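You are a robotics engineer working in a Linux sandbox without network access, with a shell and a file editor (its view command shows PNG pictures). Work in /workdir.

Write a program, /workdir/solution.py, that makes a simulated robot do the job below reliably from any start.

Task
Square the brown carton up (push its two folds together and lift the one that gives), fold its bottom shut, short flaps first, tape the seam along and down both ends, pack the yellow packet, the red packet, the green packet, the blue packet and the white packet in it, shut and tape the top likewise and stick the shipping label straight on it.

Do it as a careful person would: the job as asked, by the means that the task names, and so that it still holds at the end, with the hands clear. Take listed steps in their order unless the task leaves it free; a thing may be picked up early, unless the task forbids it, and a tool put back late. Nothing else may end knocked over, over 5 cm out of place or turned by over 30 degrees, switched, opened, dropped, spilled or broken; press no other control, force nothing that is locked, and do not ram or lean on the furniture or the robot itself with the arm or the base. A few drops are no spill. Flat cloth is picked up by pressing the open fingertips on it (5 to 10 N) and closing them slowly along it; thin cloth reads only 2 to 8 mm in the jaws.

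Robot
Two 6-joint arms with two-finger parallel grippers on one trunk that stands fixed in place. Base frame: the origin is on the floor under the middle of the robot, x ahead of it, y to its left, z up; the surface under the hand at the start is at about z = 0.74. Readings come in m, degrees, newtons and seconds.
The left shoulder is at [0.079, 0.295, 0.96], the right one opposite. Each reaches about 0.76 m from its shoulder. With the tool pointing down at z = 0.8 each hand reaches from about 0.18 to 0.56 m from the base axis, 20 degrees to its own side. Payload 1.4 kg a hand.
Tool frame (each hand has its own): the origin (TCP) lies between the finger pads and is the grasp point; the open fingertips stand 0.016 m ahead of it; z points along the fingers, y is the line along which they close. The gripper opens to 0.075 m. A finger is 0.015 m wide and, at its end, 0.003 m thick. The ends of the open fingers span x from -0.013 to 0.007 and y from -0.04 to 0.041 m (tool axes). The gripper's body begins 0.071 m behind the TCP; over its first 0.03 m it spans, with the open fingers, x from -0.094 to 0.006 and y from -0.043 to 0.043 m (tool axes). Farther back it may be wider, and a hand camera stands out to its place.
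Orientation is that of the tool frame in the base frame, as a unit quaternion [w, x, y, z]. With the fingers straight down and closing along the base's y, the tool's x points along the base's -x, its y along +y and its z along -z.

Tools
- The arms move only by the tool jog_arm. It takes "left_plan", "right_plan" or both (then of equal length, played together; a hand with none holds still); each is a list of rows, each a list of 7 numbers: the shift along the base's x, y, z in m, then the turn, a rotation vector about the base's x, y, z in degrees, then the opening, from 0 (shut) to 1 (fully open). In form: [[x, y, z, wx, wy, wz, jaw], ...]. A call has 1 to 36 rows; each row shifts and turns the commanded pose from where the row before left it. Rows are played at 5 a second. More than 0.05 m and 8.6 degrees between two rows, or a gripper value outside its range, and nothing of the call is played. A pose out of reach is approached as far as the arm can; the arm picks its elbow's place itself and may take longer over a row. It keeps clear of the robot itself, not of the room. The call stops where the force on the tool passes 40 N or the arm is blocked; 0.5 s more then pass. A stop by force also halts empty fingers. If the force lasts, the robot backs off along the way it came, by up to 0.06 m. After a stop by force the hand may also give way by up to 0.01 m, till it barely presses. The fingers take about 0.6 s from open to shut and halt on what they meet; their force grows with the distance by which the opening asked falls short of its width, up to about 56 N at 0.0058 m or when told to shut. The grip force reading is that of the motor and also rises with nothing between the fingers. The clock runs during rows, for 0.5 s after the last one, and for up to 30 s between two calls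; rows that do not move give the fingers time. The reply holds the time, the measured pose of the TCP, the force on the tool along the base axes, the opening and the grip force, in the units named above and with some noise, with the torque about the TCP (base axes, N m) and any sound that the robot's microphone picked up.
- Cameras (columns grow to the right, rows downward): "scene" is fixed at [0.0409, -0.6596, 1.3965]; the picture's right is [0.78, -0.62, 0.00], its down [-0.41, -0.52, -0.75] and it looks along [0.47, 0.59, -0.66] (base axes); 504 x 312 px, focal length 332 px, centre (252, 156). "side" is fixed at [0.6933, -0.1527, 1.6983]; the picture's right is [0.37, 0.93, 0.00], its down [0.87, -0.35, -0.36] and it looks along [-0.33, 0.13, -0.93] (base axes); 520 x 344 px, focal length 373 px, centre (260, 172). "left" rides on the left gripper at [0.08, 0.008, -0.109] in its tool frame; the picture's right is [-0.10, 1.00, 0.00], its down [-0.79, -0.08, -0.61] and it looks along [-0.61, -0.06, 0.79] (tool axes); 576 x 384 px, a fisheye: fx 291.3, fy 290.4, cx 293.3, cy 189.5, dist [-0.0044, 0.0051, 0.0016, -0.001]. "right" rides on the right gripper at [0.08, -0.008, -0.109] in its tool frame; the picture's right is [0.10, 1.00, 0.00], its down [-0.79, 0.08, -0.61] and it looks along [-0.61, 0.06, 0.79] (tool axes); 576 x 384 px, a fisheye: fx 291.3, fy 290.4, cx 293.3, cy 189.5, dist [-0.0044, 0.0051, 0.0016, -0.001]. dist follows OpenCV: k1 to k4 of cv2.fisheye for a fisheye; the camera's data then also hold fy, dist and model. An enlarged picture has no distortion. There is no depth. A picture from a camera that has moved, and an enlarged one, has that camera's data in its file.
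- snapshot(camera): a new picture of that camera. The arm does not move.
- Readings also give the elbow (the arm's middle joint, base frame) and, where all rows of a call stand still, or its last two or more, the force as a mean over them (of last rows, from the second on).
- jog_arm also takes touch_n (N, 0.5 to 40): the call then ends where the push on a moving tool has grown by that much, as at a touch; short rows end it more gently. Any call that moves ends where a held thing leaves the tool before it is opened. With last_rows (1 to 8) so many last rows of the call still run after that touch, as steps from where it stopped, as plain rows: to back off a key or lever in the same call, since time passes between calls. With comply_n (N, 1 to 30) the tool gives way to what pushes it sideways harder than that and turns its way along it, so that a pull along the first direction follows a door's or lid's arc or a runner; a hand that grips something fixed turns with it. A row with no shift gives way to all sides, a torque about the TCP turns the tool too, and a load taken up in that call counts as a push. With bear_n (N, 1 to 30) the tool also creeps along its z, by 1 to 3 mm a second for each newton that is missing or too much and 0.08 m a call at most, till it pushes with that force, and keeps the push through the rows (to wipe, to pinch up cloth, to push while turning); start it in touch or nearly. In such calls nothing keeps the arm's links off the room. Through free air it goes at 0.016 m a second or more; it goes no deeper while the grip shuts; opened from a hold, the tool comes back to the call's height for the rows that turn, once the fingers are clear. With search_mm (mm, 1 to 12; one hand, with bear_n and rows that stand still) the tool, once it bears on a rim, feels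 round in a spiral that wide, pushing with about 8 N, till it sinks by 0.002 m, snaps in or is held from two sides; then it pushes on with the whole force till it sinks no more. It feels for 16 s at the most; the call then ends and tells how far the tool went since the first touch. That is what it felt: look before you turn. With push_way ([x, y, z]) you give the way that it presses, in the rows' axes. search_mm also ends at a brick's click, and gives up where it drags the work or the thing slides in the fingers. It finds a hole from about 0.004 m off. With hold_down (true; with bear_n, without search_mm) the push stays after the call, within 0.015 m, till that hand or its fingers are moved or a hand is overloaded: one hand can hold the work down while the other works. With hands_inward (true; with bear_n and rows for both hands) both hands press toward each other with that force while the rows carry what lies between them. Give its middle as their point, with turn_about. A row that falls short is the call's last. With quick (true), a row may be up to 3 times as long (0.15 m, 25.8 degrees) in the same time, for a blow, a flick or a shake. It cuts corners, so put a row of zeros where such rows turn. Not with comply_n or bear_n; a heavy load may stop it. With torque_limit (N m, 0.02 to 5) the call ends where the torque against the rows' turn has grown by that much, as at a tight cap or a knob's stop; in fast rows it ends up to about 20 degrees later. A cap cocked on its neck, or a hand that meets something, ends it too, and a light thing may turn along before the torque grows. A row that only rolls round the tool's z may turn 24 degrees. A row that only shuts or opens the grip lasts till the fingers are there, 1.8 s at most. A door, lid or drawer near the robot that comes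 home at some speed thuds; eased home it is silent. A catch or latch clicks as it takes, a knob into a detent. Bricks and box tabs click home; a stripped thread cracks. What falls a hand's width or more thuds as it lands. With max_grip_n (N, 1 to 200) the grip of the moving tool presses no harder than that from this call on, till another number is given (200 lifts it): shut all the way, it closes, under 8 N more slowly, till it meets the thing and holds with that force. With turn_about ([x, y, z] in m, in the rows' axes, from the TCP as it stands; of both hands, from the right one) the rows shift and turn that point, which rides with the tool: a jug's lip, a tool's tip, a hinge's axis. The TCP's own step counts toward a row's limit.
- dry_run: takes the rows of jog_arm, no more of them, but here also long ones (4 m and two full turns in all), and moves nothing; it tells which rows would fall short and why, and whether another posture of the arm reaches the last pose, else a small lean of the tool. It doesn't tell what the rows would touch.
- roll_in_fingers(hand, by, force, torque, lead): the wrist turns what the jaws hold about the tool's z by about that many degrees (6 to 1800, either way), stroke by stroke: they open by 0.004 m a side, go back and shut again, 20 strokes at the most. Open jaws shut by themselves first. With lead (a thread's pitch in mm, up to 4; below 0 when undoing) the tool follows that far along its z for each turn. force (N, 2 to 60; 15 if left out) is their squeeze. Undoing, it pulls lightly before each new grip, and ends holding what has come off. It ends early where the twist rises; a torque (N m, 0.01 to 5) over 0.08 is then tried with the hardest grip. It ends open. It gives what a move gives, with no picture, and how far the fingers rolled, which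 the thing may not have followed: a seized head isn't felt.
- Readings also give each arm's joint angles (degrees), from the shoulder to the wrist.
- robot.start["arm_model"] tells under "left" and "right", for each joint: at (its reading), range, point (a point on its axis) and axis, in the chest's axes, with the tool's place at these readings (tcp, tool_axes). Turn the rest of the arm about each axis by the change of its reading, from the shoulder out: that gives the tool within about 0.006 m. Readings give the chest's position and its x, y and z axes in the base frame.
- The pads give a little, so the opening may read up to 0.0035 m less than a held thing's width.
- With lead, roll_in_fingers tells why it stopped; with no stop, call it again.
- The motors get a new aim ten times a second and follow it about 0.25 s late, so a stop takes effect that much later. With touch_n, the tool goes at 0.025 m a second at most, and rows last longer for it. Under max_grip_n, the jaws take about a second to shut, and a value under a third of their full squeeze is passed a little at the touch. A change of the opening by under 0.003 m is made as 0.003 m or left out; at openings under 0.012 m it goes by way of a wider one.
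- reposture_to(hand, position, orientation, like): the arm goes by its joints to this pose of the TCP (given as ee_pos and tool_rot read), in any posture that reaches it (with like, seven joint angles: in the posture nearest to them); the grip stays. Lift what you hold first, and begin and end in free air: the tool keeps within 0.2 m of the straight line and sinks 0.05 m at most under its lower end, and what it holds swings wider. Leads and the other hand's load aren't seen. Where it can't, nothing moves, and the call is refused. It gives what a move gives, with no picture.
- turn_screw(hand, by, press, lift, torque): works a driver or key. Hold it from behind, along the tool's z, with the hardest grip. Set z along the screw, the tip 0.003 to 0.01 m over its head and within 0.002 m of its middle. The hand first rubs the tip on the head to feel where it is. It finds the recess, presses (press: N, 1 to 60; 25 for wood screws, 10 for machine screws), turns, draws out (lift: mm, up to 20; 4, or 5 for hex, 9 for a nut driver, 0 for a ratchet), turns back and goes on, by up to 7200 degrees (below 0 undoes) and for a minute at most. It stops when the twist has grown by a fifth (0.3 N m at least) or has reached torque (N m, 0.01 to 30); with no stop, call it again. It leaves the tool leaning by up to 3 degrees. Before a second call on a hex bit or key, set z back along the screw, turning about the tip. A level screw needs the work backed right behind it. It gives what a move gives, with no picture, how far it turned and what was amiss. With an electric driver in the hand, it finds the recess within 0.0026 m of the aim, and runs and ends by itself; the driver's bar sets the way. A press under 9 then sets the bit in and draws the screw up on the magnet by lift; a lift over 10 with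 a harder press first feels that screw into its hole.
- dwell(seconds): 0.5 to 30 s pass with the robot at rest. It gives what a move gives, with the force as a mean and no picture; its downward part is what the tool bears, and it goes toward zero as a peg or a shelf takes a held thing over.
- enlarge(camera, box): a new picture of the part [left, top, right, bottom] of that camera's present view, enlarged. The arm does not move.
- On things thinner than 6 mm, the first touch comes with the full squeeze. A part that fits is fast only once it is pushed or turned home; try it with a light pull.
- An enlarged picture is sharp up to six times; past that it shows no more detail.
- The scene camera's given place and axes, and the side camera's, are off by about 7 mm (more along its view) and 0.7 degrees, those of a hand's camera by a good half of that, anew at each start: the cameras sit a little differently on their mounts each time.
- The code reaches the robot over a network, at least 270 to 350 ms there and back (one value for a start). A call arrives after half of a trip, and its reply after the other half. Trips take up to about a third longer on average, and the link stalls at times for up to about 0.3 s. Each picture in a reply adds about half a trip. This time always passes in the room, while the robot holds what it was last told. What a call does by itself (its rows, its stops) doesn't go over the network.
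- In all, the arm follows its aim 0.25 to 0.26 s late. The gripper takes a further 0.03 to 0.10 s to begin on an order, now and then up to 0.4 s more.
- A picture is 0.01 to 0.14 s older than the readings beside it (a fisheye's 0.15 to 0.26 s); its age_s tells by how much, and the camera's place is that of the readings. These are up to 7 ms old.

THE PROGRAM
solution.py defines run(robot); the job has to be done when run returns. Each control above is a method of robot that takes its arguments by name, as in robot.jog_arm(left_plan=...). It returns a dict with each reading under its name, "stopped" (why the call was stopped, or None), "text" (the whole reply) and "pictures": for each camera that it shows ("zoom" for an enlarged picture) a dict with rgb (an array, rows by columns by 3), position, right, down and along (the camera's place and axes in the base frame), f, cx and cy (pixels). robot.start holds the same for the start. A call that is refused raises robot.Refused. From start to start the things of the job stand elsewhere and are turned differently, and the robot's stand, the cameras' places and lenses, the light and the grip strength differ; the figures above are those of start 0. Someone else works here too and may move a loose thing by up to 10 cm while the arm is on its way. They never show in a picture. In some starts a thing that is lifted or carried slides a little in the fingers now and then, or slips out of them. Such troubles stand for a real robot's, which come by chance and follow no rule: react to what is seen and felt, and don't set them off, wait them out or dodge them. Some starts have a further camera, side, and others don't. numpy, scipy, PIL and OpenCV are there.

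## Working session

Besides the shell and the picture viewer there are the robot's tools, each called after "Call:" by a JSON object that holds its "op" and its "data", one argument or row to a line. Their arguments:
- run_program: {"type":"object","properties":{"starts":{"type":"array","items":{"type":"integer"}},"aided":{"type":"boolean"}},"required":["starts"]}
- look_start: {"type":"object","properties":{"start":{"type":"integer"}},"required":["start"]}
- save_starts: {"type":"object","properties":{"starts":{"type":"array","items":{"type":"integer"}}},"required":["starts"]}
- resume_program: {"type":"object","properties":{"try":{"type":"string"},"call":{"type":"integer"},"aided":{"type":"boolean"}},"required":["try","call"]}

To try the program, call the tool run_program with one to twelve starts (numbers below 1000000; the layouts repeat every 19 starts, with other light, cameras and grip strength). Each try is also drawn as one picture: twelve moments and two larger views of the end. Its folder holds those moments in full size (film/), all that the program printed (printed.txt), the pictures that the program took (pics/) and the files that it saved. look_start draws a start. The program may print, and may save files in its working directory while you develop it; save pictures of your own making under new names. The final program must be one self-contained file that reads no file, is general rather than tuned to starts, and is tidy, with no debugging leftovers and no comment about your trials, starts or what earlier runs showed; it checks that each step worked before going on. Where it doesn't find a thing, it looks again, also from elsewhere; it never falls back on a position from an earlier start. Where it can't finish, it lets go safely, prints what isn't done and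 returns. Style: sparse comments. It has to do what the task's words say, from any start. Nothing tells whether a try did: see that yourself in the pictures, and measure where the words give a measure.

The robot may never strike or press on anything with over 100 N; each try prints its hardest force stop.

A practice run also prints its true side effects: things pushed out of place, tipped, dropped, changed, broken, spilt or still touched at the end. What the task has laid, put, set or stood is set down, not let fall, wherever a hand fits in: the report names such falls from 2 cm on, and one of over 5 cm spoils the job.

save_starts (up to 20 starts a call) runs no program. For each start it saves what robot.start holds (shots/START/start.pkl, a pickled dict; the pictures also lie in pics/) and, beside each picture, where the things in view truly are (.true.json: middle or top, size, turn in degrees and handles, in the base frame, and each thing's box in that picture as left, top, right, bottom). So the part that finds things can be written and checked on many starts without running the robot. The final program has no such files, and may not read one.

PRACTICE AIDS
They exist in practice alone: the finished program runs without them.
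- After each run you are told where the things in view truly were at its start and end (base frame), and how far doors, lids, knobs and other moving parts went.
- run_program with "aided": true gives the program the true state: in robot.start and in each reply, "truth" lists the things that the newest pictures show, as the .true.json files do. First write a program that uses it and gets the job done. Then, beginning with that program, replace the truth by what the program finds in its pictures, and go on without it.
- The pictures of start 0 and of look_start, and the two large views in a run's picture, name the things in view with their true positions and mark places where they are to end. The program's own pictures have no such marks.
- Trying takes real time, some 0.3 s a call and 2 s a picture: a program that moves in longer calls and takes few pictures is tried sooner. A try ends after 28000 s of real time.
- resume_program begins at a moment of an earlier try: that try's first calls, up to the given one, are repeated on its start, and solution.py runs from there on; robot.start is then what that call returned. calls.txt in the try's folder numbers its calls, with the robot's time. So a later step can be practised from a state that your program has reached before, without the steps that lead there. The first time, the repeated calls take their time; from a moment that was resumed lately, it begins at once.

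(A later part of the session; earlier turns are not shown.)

Call:
{"op": "run_program", "data": {
  "starts": [200,201,202,203,204,205,206,207,208,209,210,211]
}}

```text
start 200: the program ran to its end; ended at 1848 s after 1057 calls; force stops 0; side effects: none; picture: runs/117_start200/film.png
truly, at the start (base frame, m): brown carton middle [0.392, -0.066, 0.742], turned -72.0 degrees; yellow packet middle [0.336, 0.105, 0.757], turned -1.0 degrees; brown carton inside top [0.349, -0.079, 0.828], turned -72.0 degrees; red packet middle [0.393, 0.21, 0.757], turned -61.0 degrees; green packet middle [0.54, 0.125, 0.757], turned 115.0 degrees; blue packet middle [0.556, 0.329, 0.757], turned 123.0 degrees; white packet middle [0.61, -0.027, 0.757], turned -96.0 degrees; shipping label middle [0.709, 0.185, 0.815], turned -72.0 degrees; brown carton left bottom flap middle [0.295, -0.06, 0.749], turned to 0.0 degrees (shut 90.0, open 0.0); brown carton front bottom flap middle [0.302, -0.094, 0.742], turned to 0.0 degrees (shut 90.0, open 0.0); brown carton left wall middle [0.381, -0.032, 0.749], turned to 2.0 degrees (shut 90.0, open 0.0); brown carton left top flap middle [0.467, -0.005, 0.749], turned to 0.0 degrees (shut 90.0, open 0.0); brown carton back bottom flap middle [0.354, -0.256, 0.752], turned to 0.0 degrees (shut 90.0, open 0.0); brown carton front top flap middle [0.481, -0.037, 0.742], turned to 0.0 degrees (shut 90.0, open 0.0); brown carton back wall middle [0.444, -0.227, 0.752], turned to 178.0 degrees (shut 90.0, open 0.0); brown carton back top flap middle [0.533, -0.199, 0.752], turned to 0.0 degrees (shut 90.0, open 0.0)
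truly, at the end (base frame, m): brown carton middle [0.517, -0.113, 0.792], turned -40.0 degrees; yellow packet middle [0.536, -0.193, 0.764], turned -40.0 degrees; brown carton inside top [0.461, -0.179, 0.748], turned -40.0 degrees; red packet middle [0.492, -0.243, 0.764], turned -42.0 degrees; green packet middle [0.462, -0.129, 0.764], turned -41.0 degrees; blue packet middle [0.415, -0.175, 0.764], turned -41.0 degrees; white packet middle [0.472, -0.183, 0.798], turned -41.0 degrees; shipping label middle [0.44, -0.215, 0.845], turned -130.0 degrees; brown carton back wall middle [0.41, -0.249, 0.792], turned to 92.3 degrees (shut 90.0, open 0.0); brown carton back top flap middle [0.438, -0.216, 0.843], turned to 90.1 degrees (shut 90.0, open 0.0); red tape gun middle [0.504, -0.398, 0.769], turned -2.0 degrees; black pommel middle [0.543, 0.548, 0.754], turned 180.0 degrees; guide bush middle [0.543, 0.61, 0.749], turned -90.0 degrees; brown carton back bottom flap middle [0.438, -0.216, 0.742], turned to 90.0 degrees (shut 90.0, open 0.0); brown carton left top flap middle [0.404, -0.129, 0.839], turned to 89.9 degrees (shut 90.0, open 0.0); plunger middle [0.543, 0.68, 0.786], turned -90.0 degrees
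truly, parts that move: brown carton left bottom flap turns from 90 (shut) to 0 (open) degrees: 0 at the start, 0 to 123.3 on the way, 89.7 at the end; brown carton front bottom flap turns from 90 (shut) to 0 (open) degrees: 0 at the start, -0.4 to 90.3 on the way, 90 at the end; brown carton left wall turns from 90 (shut) to 0 (open) degrees: 2 at the start, 2 to 135 on the way, 87.7 at the end; brown carton left top flap turns from 90 (shut) to 0 (open) degrees: 0 at the start, 0 to 105.8 on the way, 89.9 at the end; brown carton back bottom flap turns from 90 (shut) to 0 (open) degrees: 0 at the start, -7.8 to 90.3 on the way, 90 at the end; brown carton front top flap turns from 90 (shut) to 0 (open) degrees: 0 at the start, -8 to 90.3 on the way, 90.1 at the end; brown carton back wall turns from 90 (shut) to 0 (open) degrees: 178 at the start, 45 to 178 on the way, 92.3 at the end; brown carton back top flap turns from 90 (shut) to 0 (open) degrees: 0 at the start, -1.3 to 90.3 on the way, 90.1 at the end
making room: the white packet has slipped

start 201: the program ran to its end; ended at 1908 s after 1090 calls; force stops 0; side effects: none; picture: runs/117_start201/film.png
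truly, at the start (base frame, m): brown carton middle [0.386, -0.099, 0.742], turned -52.0 degrees; yellow packet middle [0.337, 0.125, 0.757], turned -91.0 degrees; brown carton inside top [0.351, -0.127, 0.828], turned -52.0 degrees; red packet middle [0.309, 0.215, 0.757], turned 1.0 degrees; green packet middle [0.448, 0.207, 0.757], turned -173.0 degrees; blue packet middle [0.463, 0.1, 0.757], turned -59.0 degrees; white packet middle [0.601, 0.008, 0.757], turned -82.0 degrees; shipping label middle [0.59, 0.187, 0.815], turned -75.0 degrees; red tape gun middle [0.455, -0.452, 0.769], turned -14.0 degrees; brown carton back bottom flap middle [0.418, -0.291, 0.752], turned to 0.0 degrees (shut 90.0, open 0.0); brown carton right bottom flap middle [0.443, -0.316, 0.745], turned to -0.0 degrees (shut 90.0, open 0.0); brown carton left top flap middle [0.435, -0.016, 0.749], turned to 0.0 degrees (shut 90.0, open 0.0); label feeder middle [0.616, 0.194, 0.777], turned -75.0 degrees; brown carton front bottom flap middle [0.313, -0.157, 0.742], turned to 0.0 degrees (shut 90.0, open 0.0); brown carton left wall middle [0.364, -0.072, 0.749], turned to 2.0 degrees (shut 90.0, open 0.0); brown carton back wall middle [0.491, -0.233, 0.752], turned to 178.0 degrees (shut 90.0, open 0.0)
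truly, at the end (base frame, m): brown carton middle [0.512, -0.112, 0.792], turned -41.0 degrees; yellow packet middle [0.527, -0.193, 0.764], turned 139.0 degrees; brown carton inside top [0.455, -0.177, 0.748], turned -41.0 degrees; red packet middle [0.486, -0.245, 0.764], turned 137.0 degrees; green packet middle [0.449, -0.126, 0.764], turned 139.0 degrees; blue packet middle [0.411, -0.18, 0.764], turned 139.0 degrees; white packet middle [0.462, -0.184, 0.798], turned 139.0 degrees; shipping label middle [0.431, -0.212, 0.845], turned -131.0 degrees; red tape gun middle [0.452, -0.449, 0.769], turned -14.0 degrees; brown carton back wall middle [0.4, -0.245, 0.792], turned to 91.4 degrees (shut 90.0, open 0.0); black pommel middle [0.493, 0.498, 0.754], turned 180.0 degrees; brown carton back top flap middle [0.429, -0.213, 0.843], turned to 90.1 degrees (shut 90.0, open 0.0); guide bush middle [0.493, 0.56, 0.749], turned -90.0 degrees; plunger middle [0.493, 0.63, 0.786], turned -90.0 degrees; black pommel middle [0.573, 0.498, 0.754], turned 180.0 degrees; brown carton back bottom flap middle [0.429, -0.213, 0.742], turned to 90.0 degrees (shut 90.0, open 0.0)
truly, parts that move: brown carton back bottom flap turns from 90 (shut) to 0 (open) degrees: 0 at the start, -8 to 90.3 on the way, 90 at the end; brown carton right bottom flap turns from 90 (shut) to 0 (open) degrees: -0 at the start, -0 to 120.2 on the way, 89.7 at the end; brown carton left top flap turns from 90 (shut) to 0 (open) degrees: 0 at the start, 0 to 113.4 on the way, 89.9 at the end; brown carton front bottom flap turns from 90 (shut) to 0 (open) degrees: 0 at the start, -1.5 to 90.3 on the way, 90 at the end; brown carton left wall turns from 90 (shut) to 0 (open) degrees: 2 at the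 start, 2 to 135 on the way, 88.6 at the end; brown carton back wall turns from 90 (shut) to 0 (open) degrees: 178 at the start, 45 to 178 on the way, 91.4 at the end; brown carton front top flap turns from 90 (shut) to 0 (open) degrees: 0 at the start, -7.9 to 90.3 on the way, 90.1 at the end; brown carton back top flap turns from 90 (shut) to 0 (open) degrees: 0 at the start, -2.3 to 90.3 on the way, 90.1 at the end
packing the red packet: stopped in row 3 (left hand): the held thing left the tool; the commanded pose is now the measured one

start 202: the program ran to its end; ended at 1790 s after 923 calls; force stops 0; side effects: none; picture: runs/117_start202/film.png
truly, at the start (base frame, m): brown carton middle [0.331, -0.112, 0.742], turned -69.0 degrees; yellow packet middle [0.237, 0.094, 0.757], turned -118.0 degrees; brown carton inside top [0.289, -0.128, 0.828], turned -69.0 degrees; red packet middle [0.251, 0.258, 0.757], turned -127.0 degrees; green packet middle [0.381, 0.134, 0.757], turned -98.0 degrees; blue packet middle [0.445, 0.249, 0.757], turned -7.0 degrees; white packet middle [0.458, 0.118, 0.757], turned -93.0 degrees; shipping label middle [0.6, 0.171, 0.815], turned -116.0 degrees; brown carton left wall middle [0.318, -0.08, 0.749], turned to 2.0 degrees (shut 90.0, open 0.0); brown carton left bottom flap middle [0.234, -0.112, 0.749], turned to 0.0 degrees (shut 90.0, open 0.0); brown carton front bottom flap middle [0.243, -0.146, 0.742], turned to 0.0 degrees (shut 90.0, open 0.0); brown carton left top flap middle [0.402, -0.047, 0.749], turned to 0.0 degrees (shut 90.0, open 0.0); brown carton front top flap middle [0.418, -0.079, 0.742], turned to 0.0 degrees (shut 90.0, open 0.0); brown carton back wall middle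 [0.392, -0.271, 0.752], turned to 178.0 degrees (shut 90.0, open 0.0); brown carton back bottom flap middle [0.304, -0.305, 0.752], turned to 0.0 degrees (shut 90.0, open 0.0); label feeder middle [0.623, 0.16, 0.777], turned -116.0 degrees
truly, at the end (base frame, m): brown carton middle [0.518, -0.115, 0.792], turned -41.0 degrees; yellow packet middle [0.534, -0.2, 0.764], turned -39.0 degrees; brown carton inside top [0.462, -0.181, 0.748], turned -41.0 degrees; red packet middle [0.492, -0.249, 0.764], turned -40.0 degrees; blue packet middle [0.413, -0.183, 0.764], turned 140.0 degrees; white packet middle [0.47, -0.193, 0.798], turned -40.0 degrees; shipping label middle [0.435, -0.215, 0.845], turned -130.0 degrees; red tape gun middle [0.427, -0.492, 0.769], turned 6.0 degrees; black pommel middle [0.443, 0.498, 0.754], turned -180.0 degrees; guide bush middle [0.443, 0.56, 0.749], turned -90.0 degrees; brown carton back wall middle [0.408, -0.249, 0.792], turned to 91.5 degrees (shut 90.0, open 0.0); plunger middle [0.443, 0.63, 0.786], turned -90.0 degrees; brown carton back top flap middle [0.436, -0.217, 0.843], turned to 90.1 degrees (shut 90.0, open 0.0); black pommel middle [0.523, 0.498, 0.754], turned -180.0 degrees; guide bush middle [0.523, 0.56, 0.749], turned -90.0 degrees; brown carton right top flap middle [0.522, -0.234, 0.839], turned to 89.9 degrees (shut 90.0, open 0.0)
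truly, parts that move: brown carton left wall turns from 90 (shut) to 0 (open) degrees: 2 at the start, 2 to 135 on the way, 88.5 at the end; brown carton left bottom flap turns from 90 (shut) to 0 (open) degrees: 0 at the start, 0 to 118.9 on the way, 89.7 at the end; brown carton front bottom flap turns from 90 (shut) to 0 (open) degrees: 0 at the start, -0.1 to 90.3 on the way, 90 at the end; brown carton left top flap turns from 90 (shut) to 0 (open) degrees: 0 at the start, 0 to 112.4 on the way, 89.9 at the end; brown carton front top flap turns from 90 (shut) to 0 (open) degrees: 0 at the start, -8 to 90.3 on the way, 90.1 at the end; brown carton back wall turns from 90 (shut) to 0 (open) degrees: 178 at the start, 45 to 178 on the way, 91.5 at the end; brown carton back bottom flap turns from 90 (shut) to 0 (open) degrees: 0 at the start, -8.3 to 90.3 on the way, 90 at the end; brown carton back top flap turns from 90 (shut) to 0 (open) degrees: 0 at the start, -2 to 90.3 on the way, 90.1 at the end

start 203: the program ran to its end; ended at 1837 s after 1007 calls; force stops 0; side effects: none; picture: runs/117_start203/film.png
truly, at the start (base frame, m): brown carton middle [0.36, -0.137, 0.742], turned -99.0 degrees; yellow packet middle [0.298, 0.08, 0.757], turned -147.0 degrees; brown carton inside top [0.316, -0.13, 0.828], turned -99.0 degrees; red packet middle [0.28, 0.185, 0.757], turned -19.0 degrees; green packet middle [0.424, 0.063, 0.757], turned -55.0 degrees; blue packet middle [0.51, 0.239, 0.757], turned 91.0 degrees; white packet middle [0.578, -0.065, 0.757], turned -101.0 degrees; shipping label middle [0.54, 0.11, 0.815], turned -94.0 degrees; brown carton left bottom flap middle [0.277, -0.088, 0.749], turned to 0.0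 degrees (shut 90.0, open 0.0); brown carton front bottom flap middle [0.268, -0.122, 0.742], turned to 0.0 degrees (shut 90.0, open 0.0); brown carton left wall middle [0.366, -0.102, 0.749], turned to 2.0 degrees (shut 90.0, open 0.0); label feeder middle [0.565, 0.108, 0.777], turned -94.0 degrees; brown carton back bottom flap middle [0.242, -0.29, 0.752], turned to 0.0 degrees (shut 90.0, open 0.0); black pommel middle [0.443, 0.448, 0.754], turned -180.0 degrees; brown carton left top flap middle [0.455, -0.115, 0.749], turned to 0.0 degrees (shut 90.0, open 0.0); brown carton back wall middle [0.335, -0.305, 0.752], turned to 178.0 degrees (shut 90.0, open 0.0)
truly, at the end (base frame, m): brown carton middle [0.51, -0.118, 0.792], turned -41.0 degrees; yellow packet middle [0.517, -0.192, 0.764], turned -40.0 degrees; brown carton inside top [0.453, -0.184, 0.748], turned -41.0 degrees; red packet middle [0.473, -0.239, 0.764], turned -41.0 degrees; green packet middle [0.443, -0.13, 0.764], turned -40.0 degrees; blue packet middle [0.399, -0.178, 0.764], turned 138.0 degrees; white packet middle [0.455, -0.186, 0.798], turned -41.0 degrees; shipping label middle [0.425, -0.217, 0.845], turned -132.0 degrees; red tape gun middle [0.404, -0.513, 0.769], turned 3.0 degrees; black pommel middle [0.443, 0.448, 0.754], turned -180.0 degrees; guide bush middle [0.443, 0.51, 0.749], turned -90.0 degrees; plunger middle [0.443, 0.58, 0.786], turned -90.0 degrees; brown carton back wall middle [0.396, -0.25, 0.792], turned to 90.5 degrees (shut 90.0, open 0.0); brown carton back top flap middle [0.425, -0.217, 0.843], turned to 90.1 degrees (shut 90.0, open 0.0); black pommel middle [0.523, 0.448, 0.754], turned -180.0 degrees; guide bush middle [0.523, 0.51, 0.749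], turned -90.0 degrees
truly, parts that move: brown carton left bottom flap turns from 90 (shut) to 0 (open) degrees: 0 at the start, 0 to 118.4 on the way, 89.7 at the end; brown carton front bottom flap turns from 90 (shut) to 0 (open) degrees: 0 at the start, -1.5 to 90.3 on the way, 90 at the end; brown carton left wall turns from 90 (shut) to 0 (open) degrees: 2 at the start, 2 to 135 on the way, 89.5 at the end; brown carton back bottom flap turns from 90 (shut) to 0 (open) degrees: 0 at the start, -11.2 to 90.3 on the way, 90 at the end; brown carton left top flap turns from 90 (shut) to 0 (open) degrees: 0 at the start, 0 to 105.9 on the way, 89.9 at the end; brown carton back wall turns from 90 (shut) to 0 (open) degrees: 178 at the start, 45 to 178 on the way, 90.5 at the end; brown carton right wall turns from 90 (shut) to 0 (open) degrees: 2 at the start, 2 to 135 on the way, 89.5 at the end; brown carton right bottom flap turns from 90 (shut) to 0 (open) degrees: -0 at the start, -0 to 119.1 on the way, 89.7 at the end
packing the green packet: the green packet has moved

start 204: the program ran to its end; ended at 1791 s after 979 calls; force stops 0; side effects: none; picture: runs/117_start204/film.png
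truly, at the start (base frame, m): brown carton middle [0.366, -0.123, 0.742], turned -99.0 degrees; yellow packet middle [0.327, 0.085, 0.757], turned 3.0 degrees; brown carton inside top [0.322, -0.116, 0.828], turned -99.0 degrees; red packet middle [0.303, 0.182, 0.757], turned 53.0 degrees; green packet middle [0.449, 0.051, 0.757], turned 174.0 degrees; blue packet middle [0.423, 0.161, 0.757], turned -93.0 degrees; white packet middle [0.573, -0.182, 0.757], turned 64.0 degrees; shipping label middle [0.63, 0.108, 0.815], turned -70.0 degrees; brown carton left bottom flap middle [0.283, -0.074, 0.749], turned to 0.0 degrees (shut 90.0, open 0.0); brown carton left wall middle [0.372, -0.088, 0.749], turned to 2.0 degrees (shut 90.0, open 0.0); brown carton front bottom flap middle [0.273, -0.108, 0.742], turned to 0.0 degrees (shut 90.0, open 0.0); brown carton left top flap middle [0.46, -0.102, 0.749], turned to 0.0 degrees (shut 90.0, open 0.0); brown carton front top flap middle [0.459, -0.137, 0.742], turned to 0.0 degrees (shut 90.0, open 0.0); brown carton back bottom flap middle [0.247, -0.276, 0.752], turned to 0.0 degrees (shut 90.0, open 0.0); brown carton back wall middle [0.34, -0.291, 0.752], turned to 178.0 degrees (shut 90.0, open 0.0); brown carton right bottom flap middle [0.246, -0.311, 0.745], turned to -0.0 degrees (shut 90.0, open 0.0)
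truly, at the end (base frame, m): brown carton middle [0.531, -0.137, 0.792], turned -44.0 degrees; yellow packet middle [0.54, -0.216, 0.764], turned -42.0 degrees; brown carton inside top [0.471, -0.2, 0.748], turned -44.0 degrees; red packet middle [0.494, -0.263, 0.764], turned -42.0 degrees; green packet middle [0.466, -0.149, 0.764], turned -43.0 degrees; blue packet middle [0.424, -0.198, 0.764], turned -42.0 degrees; white packet middle [0.478, -0.203, 0.798], turned 137.0 degrees; shipping label middle [0.447, -0.235, 0.845], turned -133.0 degrees; red tape gun middle [0.438, -0.499, 0.769], turned 6.0 degrees; brown carton back wall middle [0.414, -0.265, 0.792], turned to 91.3 degrees (shut 90.0, open 0.0); brown carton back top flap middle [0.444, -0.234, 0.843], turned to 90.2 degrees (shut 90.0, open 0.0); black pommel middle [0.493, 0.448, 0.754], turned 180.0 degrees; guide bush middle [0.493, 0.51, 0.749], turned -90.0 degrees; plunger middle [0.493, 0.58, 0.786], turned -90.0 degrees; brown carton left top flap middle [0.416, -0.146, 0.839], turned to 89.9 degrees (shut 90.0, open 0.0); brown carton back bottom flap middle [0.444, -0.234, 0.742], turned to 90.0 degrees (shut 90.0, open 0.0)
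truly, parts that move: brown carton left bottom flap turns from 90 (shut) to 0 (open) degrees: 0 at the start, 0 to 117.4 on the way, 89.7 at the end; brown carton left wall turns from 90 (shut) to 0 (open) degrees: 2 at the start, 2 to 135 on the way, 88.7 at the end; brown carton front bottom flap turns from 90 (shut) to 0 (open) degrees: 0 at the start, -1.5 to 90.3 on the way, 90 at the end; brown carton left top flap turns from 90 (shut) to 0 (open) degrees: 0 at the start, 0 to 106 on the way, 89.9 at the end; brown carton front top flap turns from 90 (shut) to 0 (open) degrees: 0 at the start, -7.8 to 90.3 on the way, 90.2 at the end; brown carton back bottom flap turns from 90 (shut) to 0 (open) degrees: 0 at the start, -9 to 90.3 on the way, 90 at the end; brown carton back wall turns from 90 (shut) to 0 (open) degrees: 178 at the start, 45 to 178 on the way, 91.3 at the end; brown carton right bottom flap turns from 90 (shut) to 0 (open) degrees: -0 at the start, -0 to 120.9 on the way, 89.7 at the end
packing the red packet: the red packet has moved
packing the blue packet: stopped in row 3 (left hand): the held thing left the tool; the commanded pose is now the measured one

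start 205: the program ran to its end; ended at 2905 s after 1428 calls; force stops 0; side effects: none; picture: runs/117_start205/film.png
truly, at the start (base frame, m): brown carton middle [0.329, -0.232, 0.742], turned -90.0 degrees; yellow packet middle [0.262, -0.025, 0.757], turned -30.0 degrees; brown carton inside top [0.284, -0.232, 0.828], turned -90.0 degrees; red packet middle [0.251, 0.091, 0.757], turned 23.0 degrees; green packet middle [0.4, -0.004, 0.757], turned 168.0 degrees; blue packet middle [0.362, 0.136, 0.757], turned -102.0 degrees; white packet middle [0.517, -0.177, 0.757], turned 84.0 degrees; shipping label middle [0.577, 0.002, 0.815], turned -72.0 degrees; brown carton left wall middle [0.328, -0.197, 0.749], turned to 2.0 degrees (shut 90.0, open 0.0); brown carton left bottom flap middle [0.239, -0.197, 0.749], turned to 0.0 degrees (shut 90.0, open 0.0); brown carton front bottom flap middle [0.235, -0.232, 0.742], turned to 0.0 degrees (shut 90.0, open 0.0); brown carton left top flap middle [0.418, -0.196, 0.749], turned to 0.0 degrees (shut 90.0, open 0.0); brown carton front top flap middle [0.423, -0.231, 0.742], turned to 0.0 degrees (shut 90.0, open 0.0); brown carton back wall middle [0.33, -0.402, 0.752], turned to 178.0 degrees (shut 90.0, open 0.0); brown carton back bottom flap middle [0.236, -0.402, 0.752], turned to 0.0 degrees (shut 90.0, open 0.0); brown carton back top flap middle [0.424, -0.401, 0.752], turned to 0.0 degrees (shut 90.0, open 0.0)
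truly, at the end (base frame, m): brown carton middle [0.492, -0.203, 0.792], turned -43.0 degrees; yellow packet middle [0.502, -0.275, 0.764], turned -44.0 degrees; brown carton inside top [0.433, -0.266, 0.748], turned -43.0 degrees; red packet middle [0.463, -0.323, 0.764], turned 139.0 degrees; green packet middle [0.431, -0.21, 0.764], turned 137.0 degrees; blue packet middle [0.389, -0.26, 0.764], turned -41.0 degrees; white packet middle [0.441, -0.27, 0.798], turned 138.0 degrees; shipping label middle [0.408, -0.301, 0.845], turned -132.0 degrees; brown carton back top flap middle [0.408, -0.303, 0.843], turned to 90.1 degrees (shut 90.0, open 0.0); brown carton back wall middle [0.378, -0.335, 0.792], turned to 92.3 degrees (shut 90.0, open 0.0); red tape gun middle [0.361, -0.602, 0.769], turned 18.0 degrees; plunger middle [0.443, 0.48, 0.786], turned -90.0 degrees; guide bush middle [0.443, 0.41, 0.749], turned -90.0 degrees; brown carton right top flap middle [0.492, -0.323, 0.839], turned to 89.8 degrees (shut 90.0, open 0.0); brown carton left top flap middle [0.378, -0.214, 0.839], turned to 89.8 degrees (shut 90.0, open 0.0); black pommel middle [0.443, 0.348, 0.754], turned 180.0 degrees
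truly, parts that move: brown carton left wall turns from 90 (shut) to 0 (open) degrees: 2 at the start, 2 to 135 on the way, 87.7 at the end; brown carton left bottom flap turns from 90 (shut) to 0 (open) degrees: 0 at the start, 0 to 120.8 on the way, 89.7 at the end; brown carton front bottom flap turns from 90 (shut) to 0 (open) degrees: 0 at the start, -1 to 90.3 on the way, 90 at the end; brown carton left top flap turns from 90 (shut) to 0 (open) degrees: 0 at the start, 0 to 105.9 on the way, 89.8 at the end; brown carton front top flap turns from 90 (shut) to 0 (open) degrees: 0 at the start, -7.5 to 90.3 on the way, 90.1 at the end; brown carton back wall turns from 90 (shut) to 0 (open) degrees: 178 at the start, 45 to 178 on the way, 92.3 at the end; brown carton back bottom flap turns from 90 (shut) to 0 (open) degrees: 0 at the start, -7.4 to 90.3 on the way, 90 at the end; brown carton back top flap turns from 90 (shut) to 0 (open) degrees: 0 at the start, -3.7 to 90.3 on the way, 90.1 at the end
taping the bottom: the tape does not take on the left end
taping the bottom: the tape does not take on the left end
taping the bottom: the tape does not cover the seam
taping the bottom: the tape does not take on the left end
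taping the bottom: the tape does not take on the left end
packing the yellow packet: the yellow packet is not seen in the carton
packing the white packet: right hand out of reach, approached as far as the arm can: row 2 (row 2: joint 4 at its end (1 is at the shoulder); short by 0.014 m and 1.0 degrees)

start 206: the program ran to its end; ended at 1624 s after 795 calls; force stops 0; side effects: none; picture: runs/117_start206/film.png
truly, at the start (base frame, m): brown carton middle [0.301, -0.116, 0.742], turned -65.0 degrees; yellow packet middle [0.259, 0.123, 0.757], turned -2.0 degrees; brown carton inside top [0.26, -0.134, 0.828], turned -65.0 degrees; red packet middle [0.226, 0.236, 0.757], turned -145.0 degrees; green packet middle [0.46, 0.092, 0.757], turned 57.0 degrees; blue packet middle [0.396, 0.19, 0.757], turned -5.0 degrees; white packet middle [0.518, -0.087, 0.757], turned -99.0 degrees; shipping label middle [0.571, 0.088, 0.815], turned -75.0 degrees; brown carton left wall middle [0.286, -0.084, 0.749], turned to 2.0 degrees (shut 90.0, open 0.0); brown carton left top flap middle [0.367, -0.046, 0.749], turned to 0.0 degrees (shut 90.0, open 0.0); brown carton front top flap middle [0.386, -0.076, 0.742], turned to 0.0 degrees (shut 90.0, open 0.0); brown carton left bottom flap middle [0.204, -0.122, 0.749], turned to 0.0 degrees (shut 90.0, open 0.0); brown carton front bottom flap middle [0.215, -0.155, 0.742], turned to 0.0 degrees (shut 90.0, open 0.0); brown carton back wall middle [0.372, -0.27, 0.752], turned to 178.0 degrees (shut 90.0, open 0.0); brown carton back top flap middle [0.457, -0.23, 0.752], turned to 0.0 degrees (shut 90.0, open 0.0); brown carton back bottom flap middle [0.287, -0.309, 0.752], turned to 0.0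 degrees (shut 90.0, open 0.0)
truly, at the end (base frame, m): brown carton middle [0.513, -0.12, 0.792], turned -41.0 degrees; yellow packet middle [0.534, -0.207, 0.764], turned 141.0 degrees; brown carton inside top [0.457, -0.186, 0.748], turned -41.0 degrees; red packet middle [0.491, -0.257, 0.764], turned -42.0 degrees; green packet middle [0.454, -0.143, 0.764], turned -40.0 degrees; blue packet middle [0.414, -0.193, 0.764], turned 141.0 degrees; white packet middle [0.463, -0.195, 0.798], turned 140.0 degrees; shipping label middle [0.435, -0.225, 0.845], turned -130.0 degrees; red tape gun middle [0.419, -0.509, 0.769], turned 26.0 degrees; black pommel middle [0.443, 0.448, 0.754], turned 180.0 degrees; guide bush middle [0.443, 0.51, 0.749], turned -90.0 degrees; plunger middle [0.443, 0.58, 0.786], turned -90.0 degrees; brown carton back wall middle [0.406, -0.256, 0.792], turned to 92.3 degrees (shut 90.0, open 0.0); brown carton back top flap middle [0.434, -0.223, 0.843], turned to 90.1 degrees (shut 90.0, open 0.0); black pommel middle [0.523, 0.448, 0.754], turned 180.0 degrees; guide bush middle [0.523, 0.51, 0.749], turned -90.0 degrees
truly, parts that move: brown carton left wall turns from 90 (shut) to 0 (open) degrees: 2 at the start, 2 to 135 on the way, 87.7 at the end; brown carton left top flap turns from 90 (shut) to 0 (open) degrees: 0 at the start, 0 to 105.7 on the way, 89.9 at the end; brown carton front top flap turns from 90 (shut) to 0 (open) degrees: 0 at the start, -8.3 to 90.3 on the way, 90.1 at the end; brown carton left bottom flap turns from 90 (shut) to 0 (open) degrees: 0 at the start, 0 to 112.7 on the way, 89.7 at the end; brown carton front bottom flap turns from 90 (shut) to 0 (open) degrees: 0 at the start, -1.5 to 90.3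 on the way, 90 at the end; brown carton back wall turns from 90 (shut) to 0 (open) degrees: 178 at the start, 45 to 178 on the way, 92.3 at the end; brown carton back top flap turns from 90 (shut) to 0 (open) degrees: 0 at the start, -1 to 90.3 on the way, 90.1 at the end; brown carton back bottom flap turns from 90 (shut) to 0 (open) degrees: 0 at the start, -8.4 to 90.3 on the way, 90 at the end
packing the green packet: the green packet has moved

start 207: the program ran to its end; ended at 2243 s after 1217 calls; force stops 1, the hardest at 40 N; side effects: none; picture: runs/117_start207/film.png
truly, at the start (base frame, m): brown carton middle [0.349, -0.051, 0.742], turned -87.0 degrees; yellow packet middle [0.306, 0.162, 0.757], turned 61.0 degrees; brown carton inside top [0.305, -0.053, 0.828], turned -87.0 degrees; red packet middle [0.373, 0.295, 0.757], turned -109.0 degrees; green packet middle [0.449, 0.156, 0.757], turned 49.0 degrees; blue packet middle [0.499, 0.285, 0.757], turned 161.0 degrees; white packet middle [0.55, 0.057, 0.757], turned -98.0 degrees; shipping label middle [0.622, 0.228, 0.815], turned -95.0 degrees; brown carton left bottom flap middle [0.258, -0.02, 0.749], turned to 0.0 degrees (shut 90.0, open 0.0); brown carton front bottom flap middle [0.256, -0.055, 0.742], turned to 0.0 degrees (shut 90.0, open 0.0); brown carton left wall middle [0.348, -0.016, 0.749], turned to 2.0 degrees (shut 90.0, open 0.0); brown carton left top flap middle [0.438, -0.012, 0.749], turned to 0.0 degrees (shut 90.0, open 0.0); brown carton front top flap middle [0.443, -0.047, 0.742], turned to 0.0 degrees (shut 90.0, open 0.0); brown carton back bottom flap middle [0.264, -0.225, 0.752], turned to 0.0 degrees (shut 90.0, open 0.0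); brown carton back wall middle [0.357, -0.221, 0.752], turned to 178.0 degrees (shut 90.0, open 0.0); brown carton back top flap middle [0.451, -0.216, 0.752], turned to 0.0 degrees (shut 90.0, open 0.0)
truly, at the end (base frame, m): brown carton middle [0.53, -0.111, 0.792], turned -35.0 degrees; yellow packet middle [0.553, -0.184, 0.764], turned -36.0 degrees; brown carton inside top [0.48, -0.182, 0.748], turned -35.0 degrees; red packet middle [0.518, -0.238, 0.764], turned 145.0 degrees; green packet middle [0.474, -0.129, 0.764], turned -35.0 degrees; white packet middle [0.487, -0.19, 0.798], turned -35.0 degrees; shipping label middle [0.46, -0.222, 0.845], turned -124.0 degrees; red tape gun middle [0.466, -0.415, 0.769], turned 7.0 degrees; black pommel middle [0.493, 0.548, 0.754], turned 180.0 degrees; brown carton back wall middle [0.434, -0.256, 0.792], turned to 92.0 degrees (shut 90.0, open 0.0); brown carton back top flap middle [0.459, -0.221, 0.843], turned to 90.1 degrees (shut 90.0, open 0.0); guide bush middle [0.493, 0.61, 0.749], turned -90.0 degrees; plunger middle [0.493, 0.68, 0.786], turned -90.0 degrees; black pommel middle [0.573, 0.548, 0.754], turned 180.0 degrees; brown carton right top flap middle [0.546, -0.229, 0.839], turned to 89.9 degrees (shut 90.0, open 0.0); brown carton left top flap middle [0.418, -0.137, 0.839], turned to 89.9 degrees (shut 90.0, open 0.0)
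truly, parts that move: brown carton left bottom flap turns from 90 (shut) to 0 (open) degrees: 0 at the start, 0 to 113.5 on the way, 89.7 at the end; brown carton front bottom flap turns from 90 (shut) to 0 (open) degrees: 0 at the start, -0.7 to 90.3 on the way, 90 at the end; brown carton left wall turns from 90 (shut) to 0 (open) degrees: 2 at the start, 2 to 135 on the way, 88 at the end; brown carton left top flap turns from 90 (shut) to 0 (open) degrees: 0 at the start, 0 to 116.8 on the way, 89.9 at the end; brown carton front top flap turns from 90 (shut) to 0 (open) degrees: 0 at the start, -10.6 to 90.3 on the way, 90.1 at the end; brown carton back bottom flap turns from 90 (shut) to 0 (open) degrees: 0 at the start, -8.9 to 90.3 on the way, 90 at the end; brown carton back wall turns from 90 (shut) to 0 (open) degrees: 178 at the start, 45 to 178 on the way, 92 at the end; brown carton back top flap turns from 90 (shut) to 0 (open) degrees: 0 at the start, -0.7 to 90.3 on the way, 90.1 at the end
looking round: the views do not agree
making room: the green packet has moved
packing the white packet: stopped in row 7 (right hand): the force on the tool passed its limit at 40 N (the readings are from after the stop); the commanded pose is now the measured one
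taping the top: the tape does not take on the left end

start 208: the program ran to its end; ended at 1807 s after 932 calls; force stops 0; side effects: none; picture: runs/117_start208/film.png
truly, at the start (base frame, m): brown carton middle [0.505, -0.23, 0.742], turned -90.0 degrees; yellow packet middle [0.405, -0.02, 0.757], turned 0.0 degrees; brown carton inside top [0.46, -0.23, 0.828], turned -90.0 degrees; red packet middle [0.377, 0.146, 0.757], turned -15.0 degrees; green packet middle [0.555, -0.051, 0.757], turned -146.0 degrees; blue packet middle [0.58, 0.108, 0.757], turned -74.0 degrees; white packet middle [0.69, -0.145, 0.757], turned -88.0 degrees; shipping label middle [0.7, 0.015, 0.815], turned -90.0 degrees; brown carton left bottom flap middle [0.415, -0.195, 0.749], turned to 0.0 degrees (shut 90.0, open 0.0); brown carton front bottom flap middle [0.411, -0.23, 0.742], turned to 0.0 degrees (shut 90.0, open 0.0); brown carton left wall middle [0.505, -0.195, 0.749], turned to 2.0 degrees (shut 90.0, open 0.0); brown carton back bottom flap middle [0.411, -0.4, 0.752], turned to 0.0 degrees (shut 90.0, open 0.0); brown carton left top flap middle [0.595, -0.195, 0.749], turned to 0.0 degrees (shut 90.0, open 0.0); brown carton front top flap middle [0.599, -0.23, 0.742], turned to 0.0 degrees (shut 90.0, open 0.0); brown carton back wall middle [0.505, -0.4, 0.752], turned to 178.0 degrees (shut 90.0, open 0.0); black pommel middle [0.593, 0.348, 0.754], turned 180.0 degrees
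truly, at the end (base frame, m): brown carton middle [0.526, -0.118, 0.792], turned -44.0 degrees; yellow packet middle [0.535, -0.199, 0.764], turned -46.0 degrees; brown carton inside top [0.465, -0.18, 0.748], turned -44.0 degrees; red packet middle [0.486, -0.241, 0.764], turned 138.0 degrees; green packet middle [0.462, -0.128, 0.764], turned -44.0 degrees; blue packet middle [0.414, -0.175, 0.764], turned 138.0 degrees; white packet middle [0.472, -0.186, 0.798], turned -45.0 degrees; shipping label middle [0.439, -0.215, 0.845], turned -134.0 degrees; brown carton back wall middle [0.408, -0.246, 0.792], turned to 91.8 degrees (shut 90.0, open 0.0); brown carton back top flap middle [0.439, -0.215, 0.843], turned to 90.2 degrees (shut 90.0, open 0.0); brown carton right top flap middle [0.523, -0.238, 0.839], turned to 89.9 degrees (shut 90.0, open 0.0); red tape gun middle [0.516, -0.619, 0.769], turned 5.0 degrees; brown carton back bottom flap middle [0.439, -0.215, 0.742], turned to 90.0 degrees (shut 90.0, open 0.0); plunger middle [0.593, 0.48, 0.786], turned -90.0 degrees; brown carton right wall middle [0.554, -0.267, 0.792], turned to 88.2 degrees (shut 90.0, open 0.0); brown carton left top flap middle [0.412, -0.126, 0.839], turned to 89.9 degrees (shut 90.0, open 0.0)
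truly, parts that move: brown carton left bottom flap turns from 90 (shut) to 0 (open) degrees: 0 at the start, 0 to 117.7 on the way, 89.7 at the end; brown carton front bottom flap turns from 90 (shut) to 0 (open) degrees: 0 at the start, -1.5 to 90.3 on the way, 90 at the end; brown carton left wall turns from 90 (shut) to 0 (open) degrees: 2 at the start, 2 to 135 on the way, 88.2 at the end; brown carton back bottom flap turns from 90 (shut) to 0 (open) degrees: 0 at the start, -7.7 to 90.3 on the way, 90 at the end; brown carton left top flap turns from 90 (shut) to 0 (open) degrees: 0 at the start, 0 to 106.1 on the way, 89.9 at the end; brown carton front top flap turns from 90 (shut) to 0 (open) degrees: 0 at the start, -7.7 to 90.3 on the way, 90.1 at the end; brown carton back wall turns from 90 (shut) to 0 (open) degrees: 178 at the start, 45 to 178 on the way, 91.8 at the end; brown carton back top flap turns from 90 (shut) to 0 (open) degrees: 0 at the start, -2.9 to 90.3 on the way, 90.2 at the end
packing the blue packet: the blue packet has moved

start 209: the program ran to its end; ended at 1910 s after 1013 calls; force stops 0; side effects: none; picture: runs/117_start209/film.png
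truly, at the start (base frame, m): brown carton middle [0.377, -0.099, 0.742], turned -89.0 degrees; yellow packet middle [0.328, 0.108, 0.757], turned 93.0 degrees; brown carton inside top [0.332, -0.1, 0.828], turned -89.0 degrees; red packet middle [0.227, 0.166, 0.757], turned 83.0 degrees; green packet middle [0.424, 0.13, 0.757], turned -78.0 degrees; blue packet middle [0.408, 0.246, 0.757], turned 23.0 degrees; white packet middle [0.558, 0.033, 0.757], turned -92.0 degrees; shipping label middle [0.582, 0.194, 0.815], turned -97.0 degrees; brown carton left bottom flap middle [0.286, -0.066, 0.749], turned to 0.0 degrees (shut 90.0, open 0.0); brown carton left wall middle [0.376, -0.064, 0.749], turned to 2.0 degrees (shut 90.0, open 0.0); brown carton front bottom flap middle [0.283, -0.101, 0.742], turned to 0.0 degrees (shut 90.0, open 0.0); brown carton left top flap middle [0.466, -0.062, 0.749], turned to 0.0 degrees (shut 90.0, open 0.0); brown carton front top flap middle [0.471, -0.097, 0.742], turned to 0.0 degrees (shut 90.0, open 0.0); brown carton back bottom flap middle [0.286, -0.271, 0.752], turned to 0.0 degrees (shut 90.0, open 0.0); brown carton back wall middle [0.38, -0.269, 0.752], turned to 178.0 degrees (shut 90.0, open 0.0); brown carton right bottom flap middle [0.291, -0.306, 0.745], turned to -0.0 degrees (shut 90.0, open 0.0)
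truly, at the end (base frame, m): brown carton middle [0.518, -0.128, 0.792], turned -42.0 degrees; yellow packet middle [0.526, -0.204, 0.764], turned -43.0 degrees; red packet middle [0.488, -0.259, 0.764], turned 139.0 degrees; green packet middle [0.453, -0.139, 0.764], turned 138.0 degrees; blue packet middle [0.41, -0.19, 0.764], turned -42.0 degrees; white packet middle [0.464, -0.195, 0.798], turned 138.0 degrees; shipping label middle [0.434, -0.225, 0.845], turned -131.0 degrees; red tape gun middle [0.338, -0.473, 0.769], turned 6.0 degrees; black pommel middle [0.443, 0.498, 0.754], turned 180.0 degrees; guide bush middle [0.443, 0.56, 0.749], turned -90.0 degrees; brown carton back wall middle [0.403, -0.258, 0.792], turned to 91.2 degrees (shut 90.0, open 0.0); brown carton back top flap middle [0.432, -0.227, 0.843], turned to 90.2 degrees (shut 90.0, open 0.0); plunger middle [0.443, 0.63, 0.786], turned -90.0 degrees; black pommel middle [0.523, 0.498, 0.754], turned 180.0 degrees; guide bush middle [0.523, 0.56, 0.749], turned -90.0 degrees; brown carton right top flap middle [0.518, -0.247, 0.839], turned to 89.9 degrees (shut 90.0, open 0.0)
truly, parts that move: brown carton left bottom flap turns from 90 (shut) to 0 (open) degrees: 0 at the start, 0 to 122.9 on the way, 89.7 at the end; brown carton left wall turns from 90 (shut) to 0 (open) degrees: 2 at the start, 2 to 135 on the way, 88.8 at the end; brown carton front bottom flap turns from 90 (shut) to 0 (open) degrees: 0 at the start, -1 to 90.3 on the way, 90 at the end; brown carton left top flap turns from 90 (shut) to 0 (open) degrees: 0 at the start, 0 to 105.9 on the way, 89.9 at the end; brown carton front top flap turns from 90 (shut) to 0 (open) degrees: 0 at the start, -7.4 to 90.3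 on the way, 90.1 at the end; brown carton back bottom flap turns from 90 (shut) to 0 (open) degrees: 0 at the start, -6.8 to 90.3 on the way, 90 at the end; brown carton back wall turns from 90 (shut) to 0 (open) degrees: 178 at the start, 45 to 178 on the way, 91.2 at the end; brown carton right bottom flap turns from 90 (shut) to 0 (open) degrees: -0 at the start, -0 to 122.7 on the way, 89.7 at the end
making room: the white packet has moved
packing the red packet: left hand out of reach, approached as far as the arm can: row 1 (row 1: the arm would meet the robot's body; short by 0.007 m and 0.0 degrees)

start 210: the program ran to its end; ended at 1753 s after 953 calls; force stops 0; side effects: none; picture: runs/117_start210/film.png
truly, at the start (base frame, m): brown carton middle [0.355, -0.03, 0.742], turned -90.0 degrees; yellow packet middle [0.341, 0.302, 0.757], turned -126.0 degrees; brown carton inside top [0.31, -0.03, 0.828], turned -90.0 degrees; red packet middle [0.24, 0.337, 0.757], turned -79.0 degrees; green packet middle [0.291, 0.174, 0.757], turned 50.0 degrees; blue packet middle [0.453, 0.346, 0.757], turned 87.0 degrees; white packet middle [0.54, 0.055, 0.757], turned -88.0 degrees; shipping label middle [0.55, 0.215, 0.815], turned -90.0 degrees; brown carton left bottom flap middle [0.265, 0.005, 0.749], turned to 0.0 degrees (shut 90.0, open 0.0); brown carton front bottom flap middle [0.261, -0.03, 0.742], turned to 0.0 degrees (shut 90.0, open 0.0); brown carton left wall middle [0.355, 0.005, 0.749], turned to 2.0 degrees (shut 90.0, open 0.0); brown carton left top flap middle [0.445, 0.005, 0.749], turned to 0.0 degrees (shut 90.0, open 0.0); brown carton front top flap middle [0.449, -0.03, 0.742], turned to 0.0 degrees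 (shut 90.0, open 0.0); brown carton back bottom flap middle [0.261, -0.2, 0.752], turned to 0.0 degrees (shut 90.0, open 0.0); brown carton back wall middle [0.355, -0.2, 0.752], turned to 178.0 degrees (shut 90.0, open 0.0); brown carton back top flap middle [0.449, -0.2, 0.752], turned to 0.0 degrees (shut 90.0, open 0.0)
truly, at the end (base frame, m): brown carton middle [0.518, -0.128, 0.792], turned -42.0 degrees; yellow packet middle [0.529, -0.207, 0.764], turned -41.0 degrees; red packet middle [0.482, -0.256, 0.764], turned 138.0 degrees; green packet middle [0.453, -0.138, 0.764], turned 138.0 degrees; blue packet middle [0.408, -0.185, 0.764], turned 137.0 degrees; white packet middle [0.462, -0.195, 0.798], turned 137.0 degrees; shipping label middle [0.43, -0.226, 0.845], turned -133.0 degrees; red tape gun middle [0.379, -0.409, 0.769], turned 1.0 degrees; black pommel middle [0.443, 0.548, 0.754], turned 180.0 degrees; brown carton back wall middle [0.4, -0.256, 0.792], turned to 89.7 degrees (shut 90.0, open 0.0); brown carton back top flap middle [0.429, -0.224, 0.843], turned to 90.2 degrees (shut 90.0, open 0.0); black pommel middle [0.523, 0.548, 0.754], turned 180.0 degrees; guide bush middle [0.523, 0.61, 0.749], turned -90.0 degrees; brown carton left top flap middle [0.4, -0.139, 0.839], turned to 89.9 degrees (shut 90.0, open 0.0); brown carton back bottom flap middle [0.429, -0.224, 0.742], turned to 90.0 degrees (shut 90.0, open 0.0); plunger middle [0.523, 0.68, 0.786], turned -90.0 degrees
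truly, parts that move: brown carton left bottom flap turns from 90 (shut) to 0 (open) degrees: 0 at the start, 0 to 120.1 on the way, 89.7 at the end; brown carton front bottom flap turns from 90 (shut) to 0 (open) degrees: 0 at the start, -0.6 to 90.3 on the way, 90 at the end; brown carton left wall turns from 90 (shut) to 0 (open) degrees: 2 at the start, 2 to 135 on the way, 90.3 at the end; brown carton left top flap turns from 90 (shut) to 0 (open) degrees: 0 at the start, 0 to 105.8 on the way, 89.9 at the end; brown carton front top flap turns from 90 (shut) to 0 (open) degrees: 0 at the start, -7.9 to 90.3 on the way, 90.1 at the end; brown carton back bottom flap turns from 90 (shut) to 0 (open) degrees: 0 at the start, -8.5 to 90.3 on the way, 90 at the end; brown carton back wall turns from 90 (shut) to 0 (open) degrees: 178 at the start, 45 to 178 on the way, 89.7 at the end; brown carton back top flap turns from 90 (shut) to 0 (open) degrees: 0 at the start, -1 to 90.3 on the way, 90.2 at the end
packing the blue packet: stopped in row 3 (right hand): the held thing left the tool; the commanded pose is now the measured one

start 211: the program ran to its end; ended at 1804 s after 963 calls; force stops 0; side effects: none; picture: runs/117_start211/film.png
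truly, at the start (base frame, m): brown carton middle [0.405, -0.08, 0.742], turned -90.0 degrees; yellow packet middle [0.305, 0.13, 0.757], turned 0.0 degrees; brown carton inside top [0.36, -0.08, 0.828], turned -90.0 degrees; red packet middle [0.31, 0.275, 0.757], turned 36.0 degrees; green packet middle [0.452, 0.084, 0.757], turned 176.0 degrees; blue packet middle [0.477, 0.249, 0.757], turned -111.0 degrees; white packet middle [0.594, -0.065, 0.757], turned 83.0 degrees; shipping label middle [0.6, 0.165, 0.815], turned -90.0 degrees; red tape gun middle [0.418, -0.467, 0.769], turned 4.0 degrees; brown carton right bottom flap middle [0.315, -0.285, 0.745], turned to -0.0 degrees (shut 90.0, open 0.0); brown carton back bottom flap middle [0.311, -0.25, 0.752], turned to 0.0 degrees (shut 90.0, open 0.0); brown carton back wall middle [0.405, -0.25, 0.752], turned to 178.0 degrees (shut 90.0, open 0.0); brown carton left bottom flap middle [0.315, -0.045, 0.749], turned to 0.0 degrees (shut 90.0, open 0.0); brown carton back top flap middle [0.499, -0.25, 0.752], turned to 0.0 degrees (shut 90.0, open 0.0); brown carton left wall middle [0.405, -0.045, 0.749], turned to 2.0 degrees (shut 90.0, open 0.0); label feeder middle [0.626, 0.165, 0.777], turned -90.0 degrees
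truly, at the end (base frame, m): brown carton middle [0.515, -0.1, 0.792], turned -41.0 degrees; yellow packet middle [0.536, -0.189, 0.764], turned 140.0 degrees; brown carton inside top [0.458, -0.166, 0.748], turned -41.0 degrees; red packet middle [0.496, -0.239, 0.764], turned 140.0 degrees; green packet middle [0.457, -0.118, 0.764], turned 139.0 degrees; blue packet middle [0.413, -0.17, 0.764], turned 141.0 degrees; white packet middle [0.47, -0.176, 0.798], turned -40.0 degrees; shipping label middle [0.433, -0.203, 0.846], turned -131.0 degrees; red tape gun middle [0.419, -0.467, 0.769], turned 5.0 degrees; black pommel middle [0.493, 0.498, 0.754], turned 180.0 degrees; brown carton back wall middle [0.406, -0.236, 0.792], turned to 92.3 degrees (shut 90.0, open 0.0); guide bush middle [0.493, 0.56, 0.749], turned -90.0 degrees; brown carton back top flap middle [0.434, -0.203, 0.843], turned to 90.1 degrees (shut 90.0, open 0.0); plunger middle [0.493, 0.63, 0.786], turned -90.0 degrees; brown carton right top flap middle [0.519, -0.221, 0.839], turned to 89.9 degrees (shut 90.0, open 0.0); black pommel middle [0.573, 0.498, 0.754], turned 180.0 degrees
truly, parts that move: brown carton right bottom flap turns from 90 (shut) to 0 (open) degrees: -0 at the start, -0 to 123.5 on the way, 89.7 at the end; brown carton back bottom flap turns from 90 (shut) to 0 (open) degrees: 0 at the start, -8.5 to 90.3 on the way, 90 at the end; brown carton back wall turns from 90 (shut) to 0 (open) degrees: 178 at the start, 45 to 178 on the way, 92.3 at the end; brown carton left bottom flap turns from 90 (shut) to 0 (open) degrees: 0 at the start, 0 to 116.3 on the way, 89.7 at the end; brown carton back top flap turns from 90 (shut) to 0 (open) degrees: 0 at the start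, -1.4 to 90.3 on the way, 90.1 at the end; brown carton left wall turns from 90 (shut) to 0 (open) degrees: 2 at the start, 2 to 135 on the way, 87.7 at the end; brown carton front bottom flap turns from 90 (shut) to 0 (open) degrees: 0 at the start, -1.5 to 90.3 on the way, 90 at the end; brown carton left top flap turns from 90 (shut) to 0 (open) degrees: 0 at the start, 0 to 110 on the way, 89.9 at the end
packing the yellow packet: the yellow packet has moved
```

```bash
cd /workdir; cmp solution.py fallback.py && echo same
ls runs/117_start205 runs/117_start205/film; ls runs/117_start205/pics | wc -l; ls runs/117_start205/pics | tail -5; cat runs/117_start205/printed.txt | cut -c1-150
```

```text
same
runs/117_start205:
calls.txt
film
film.png
pics
printed.txt
solution.py

runs/117_start205/film:
00_0s.png
01_72s.png
02_125s.png
03_278s.png
04_435s.png
05_760s.png
06_947s.png
07_1302s.png
08_1611s.png
09_2199s.png
10_2572s.png
11_2905s.png
746
992_right.png
994_right.json
994_right.png
998_left.json
998_left.png
taping the bottom: the tape does not take on the left end
taping the bottom: the tape does not take on the left end
taping the bottom: the tape does not cover the seam
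taping the bottom: the tape does not take on the left end
taping the bottom: the tape does not take on the left end
packing the yellow packet: the yellow packet is not seen in the carton
packing the white packet: right hand out of reach, approached as far as the arm can: row 2 (row 2: joint 4 at its end (1 is at the shoulder); short by
```

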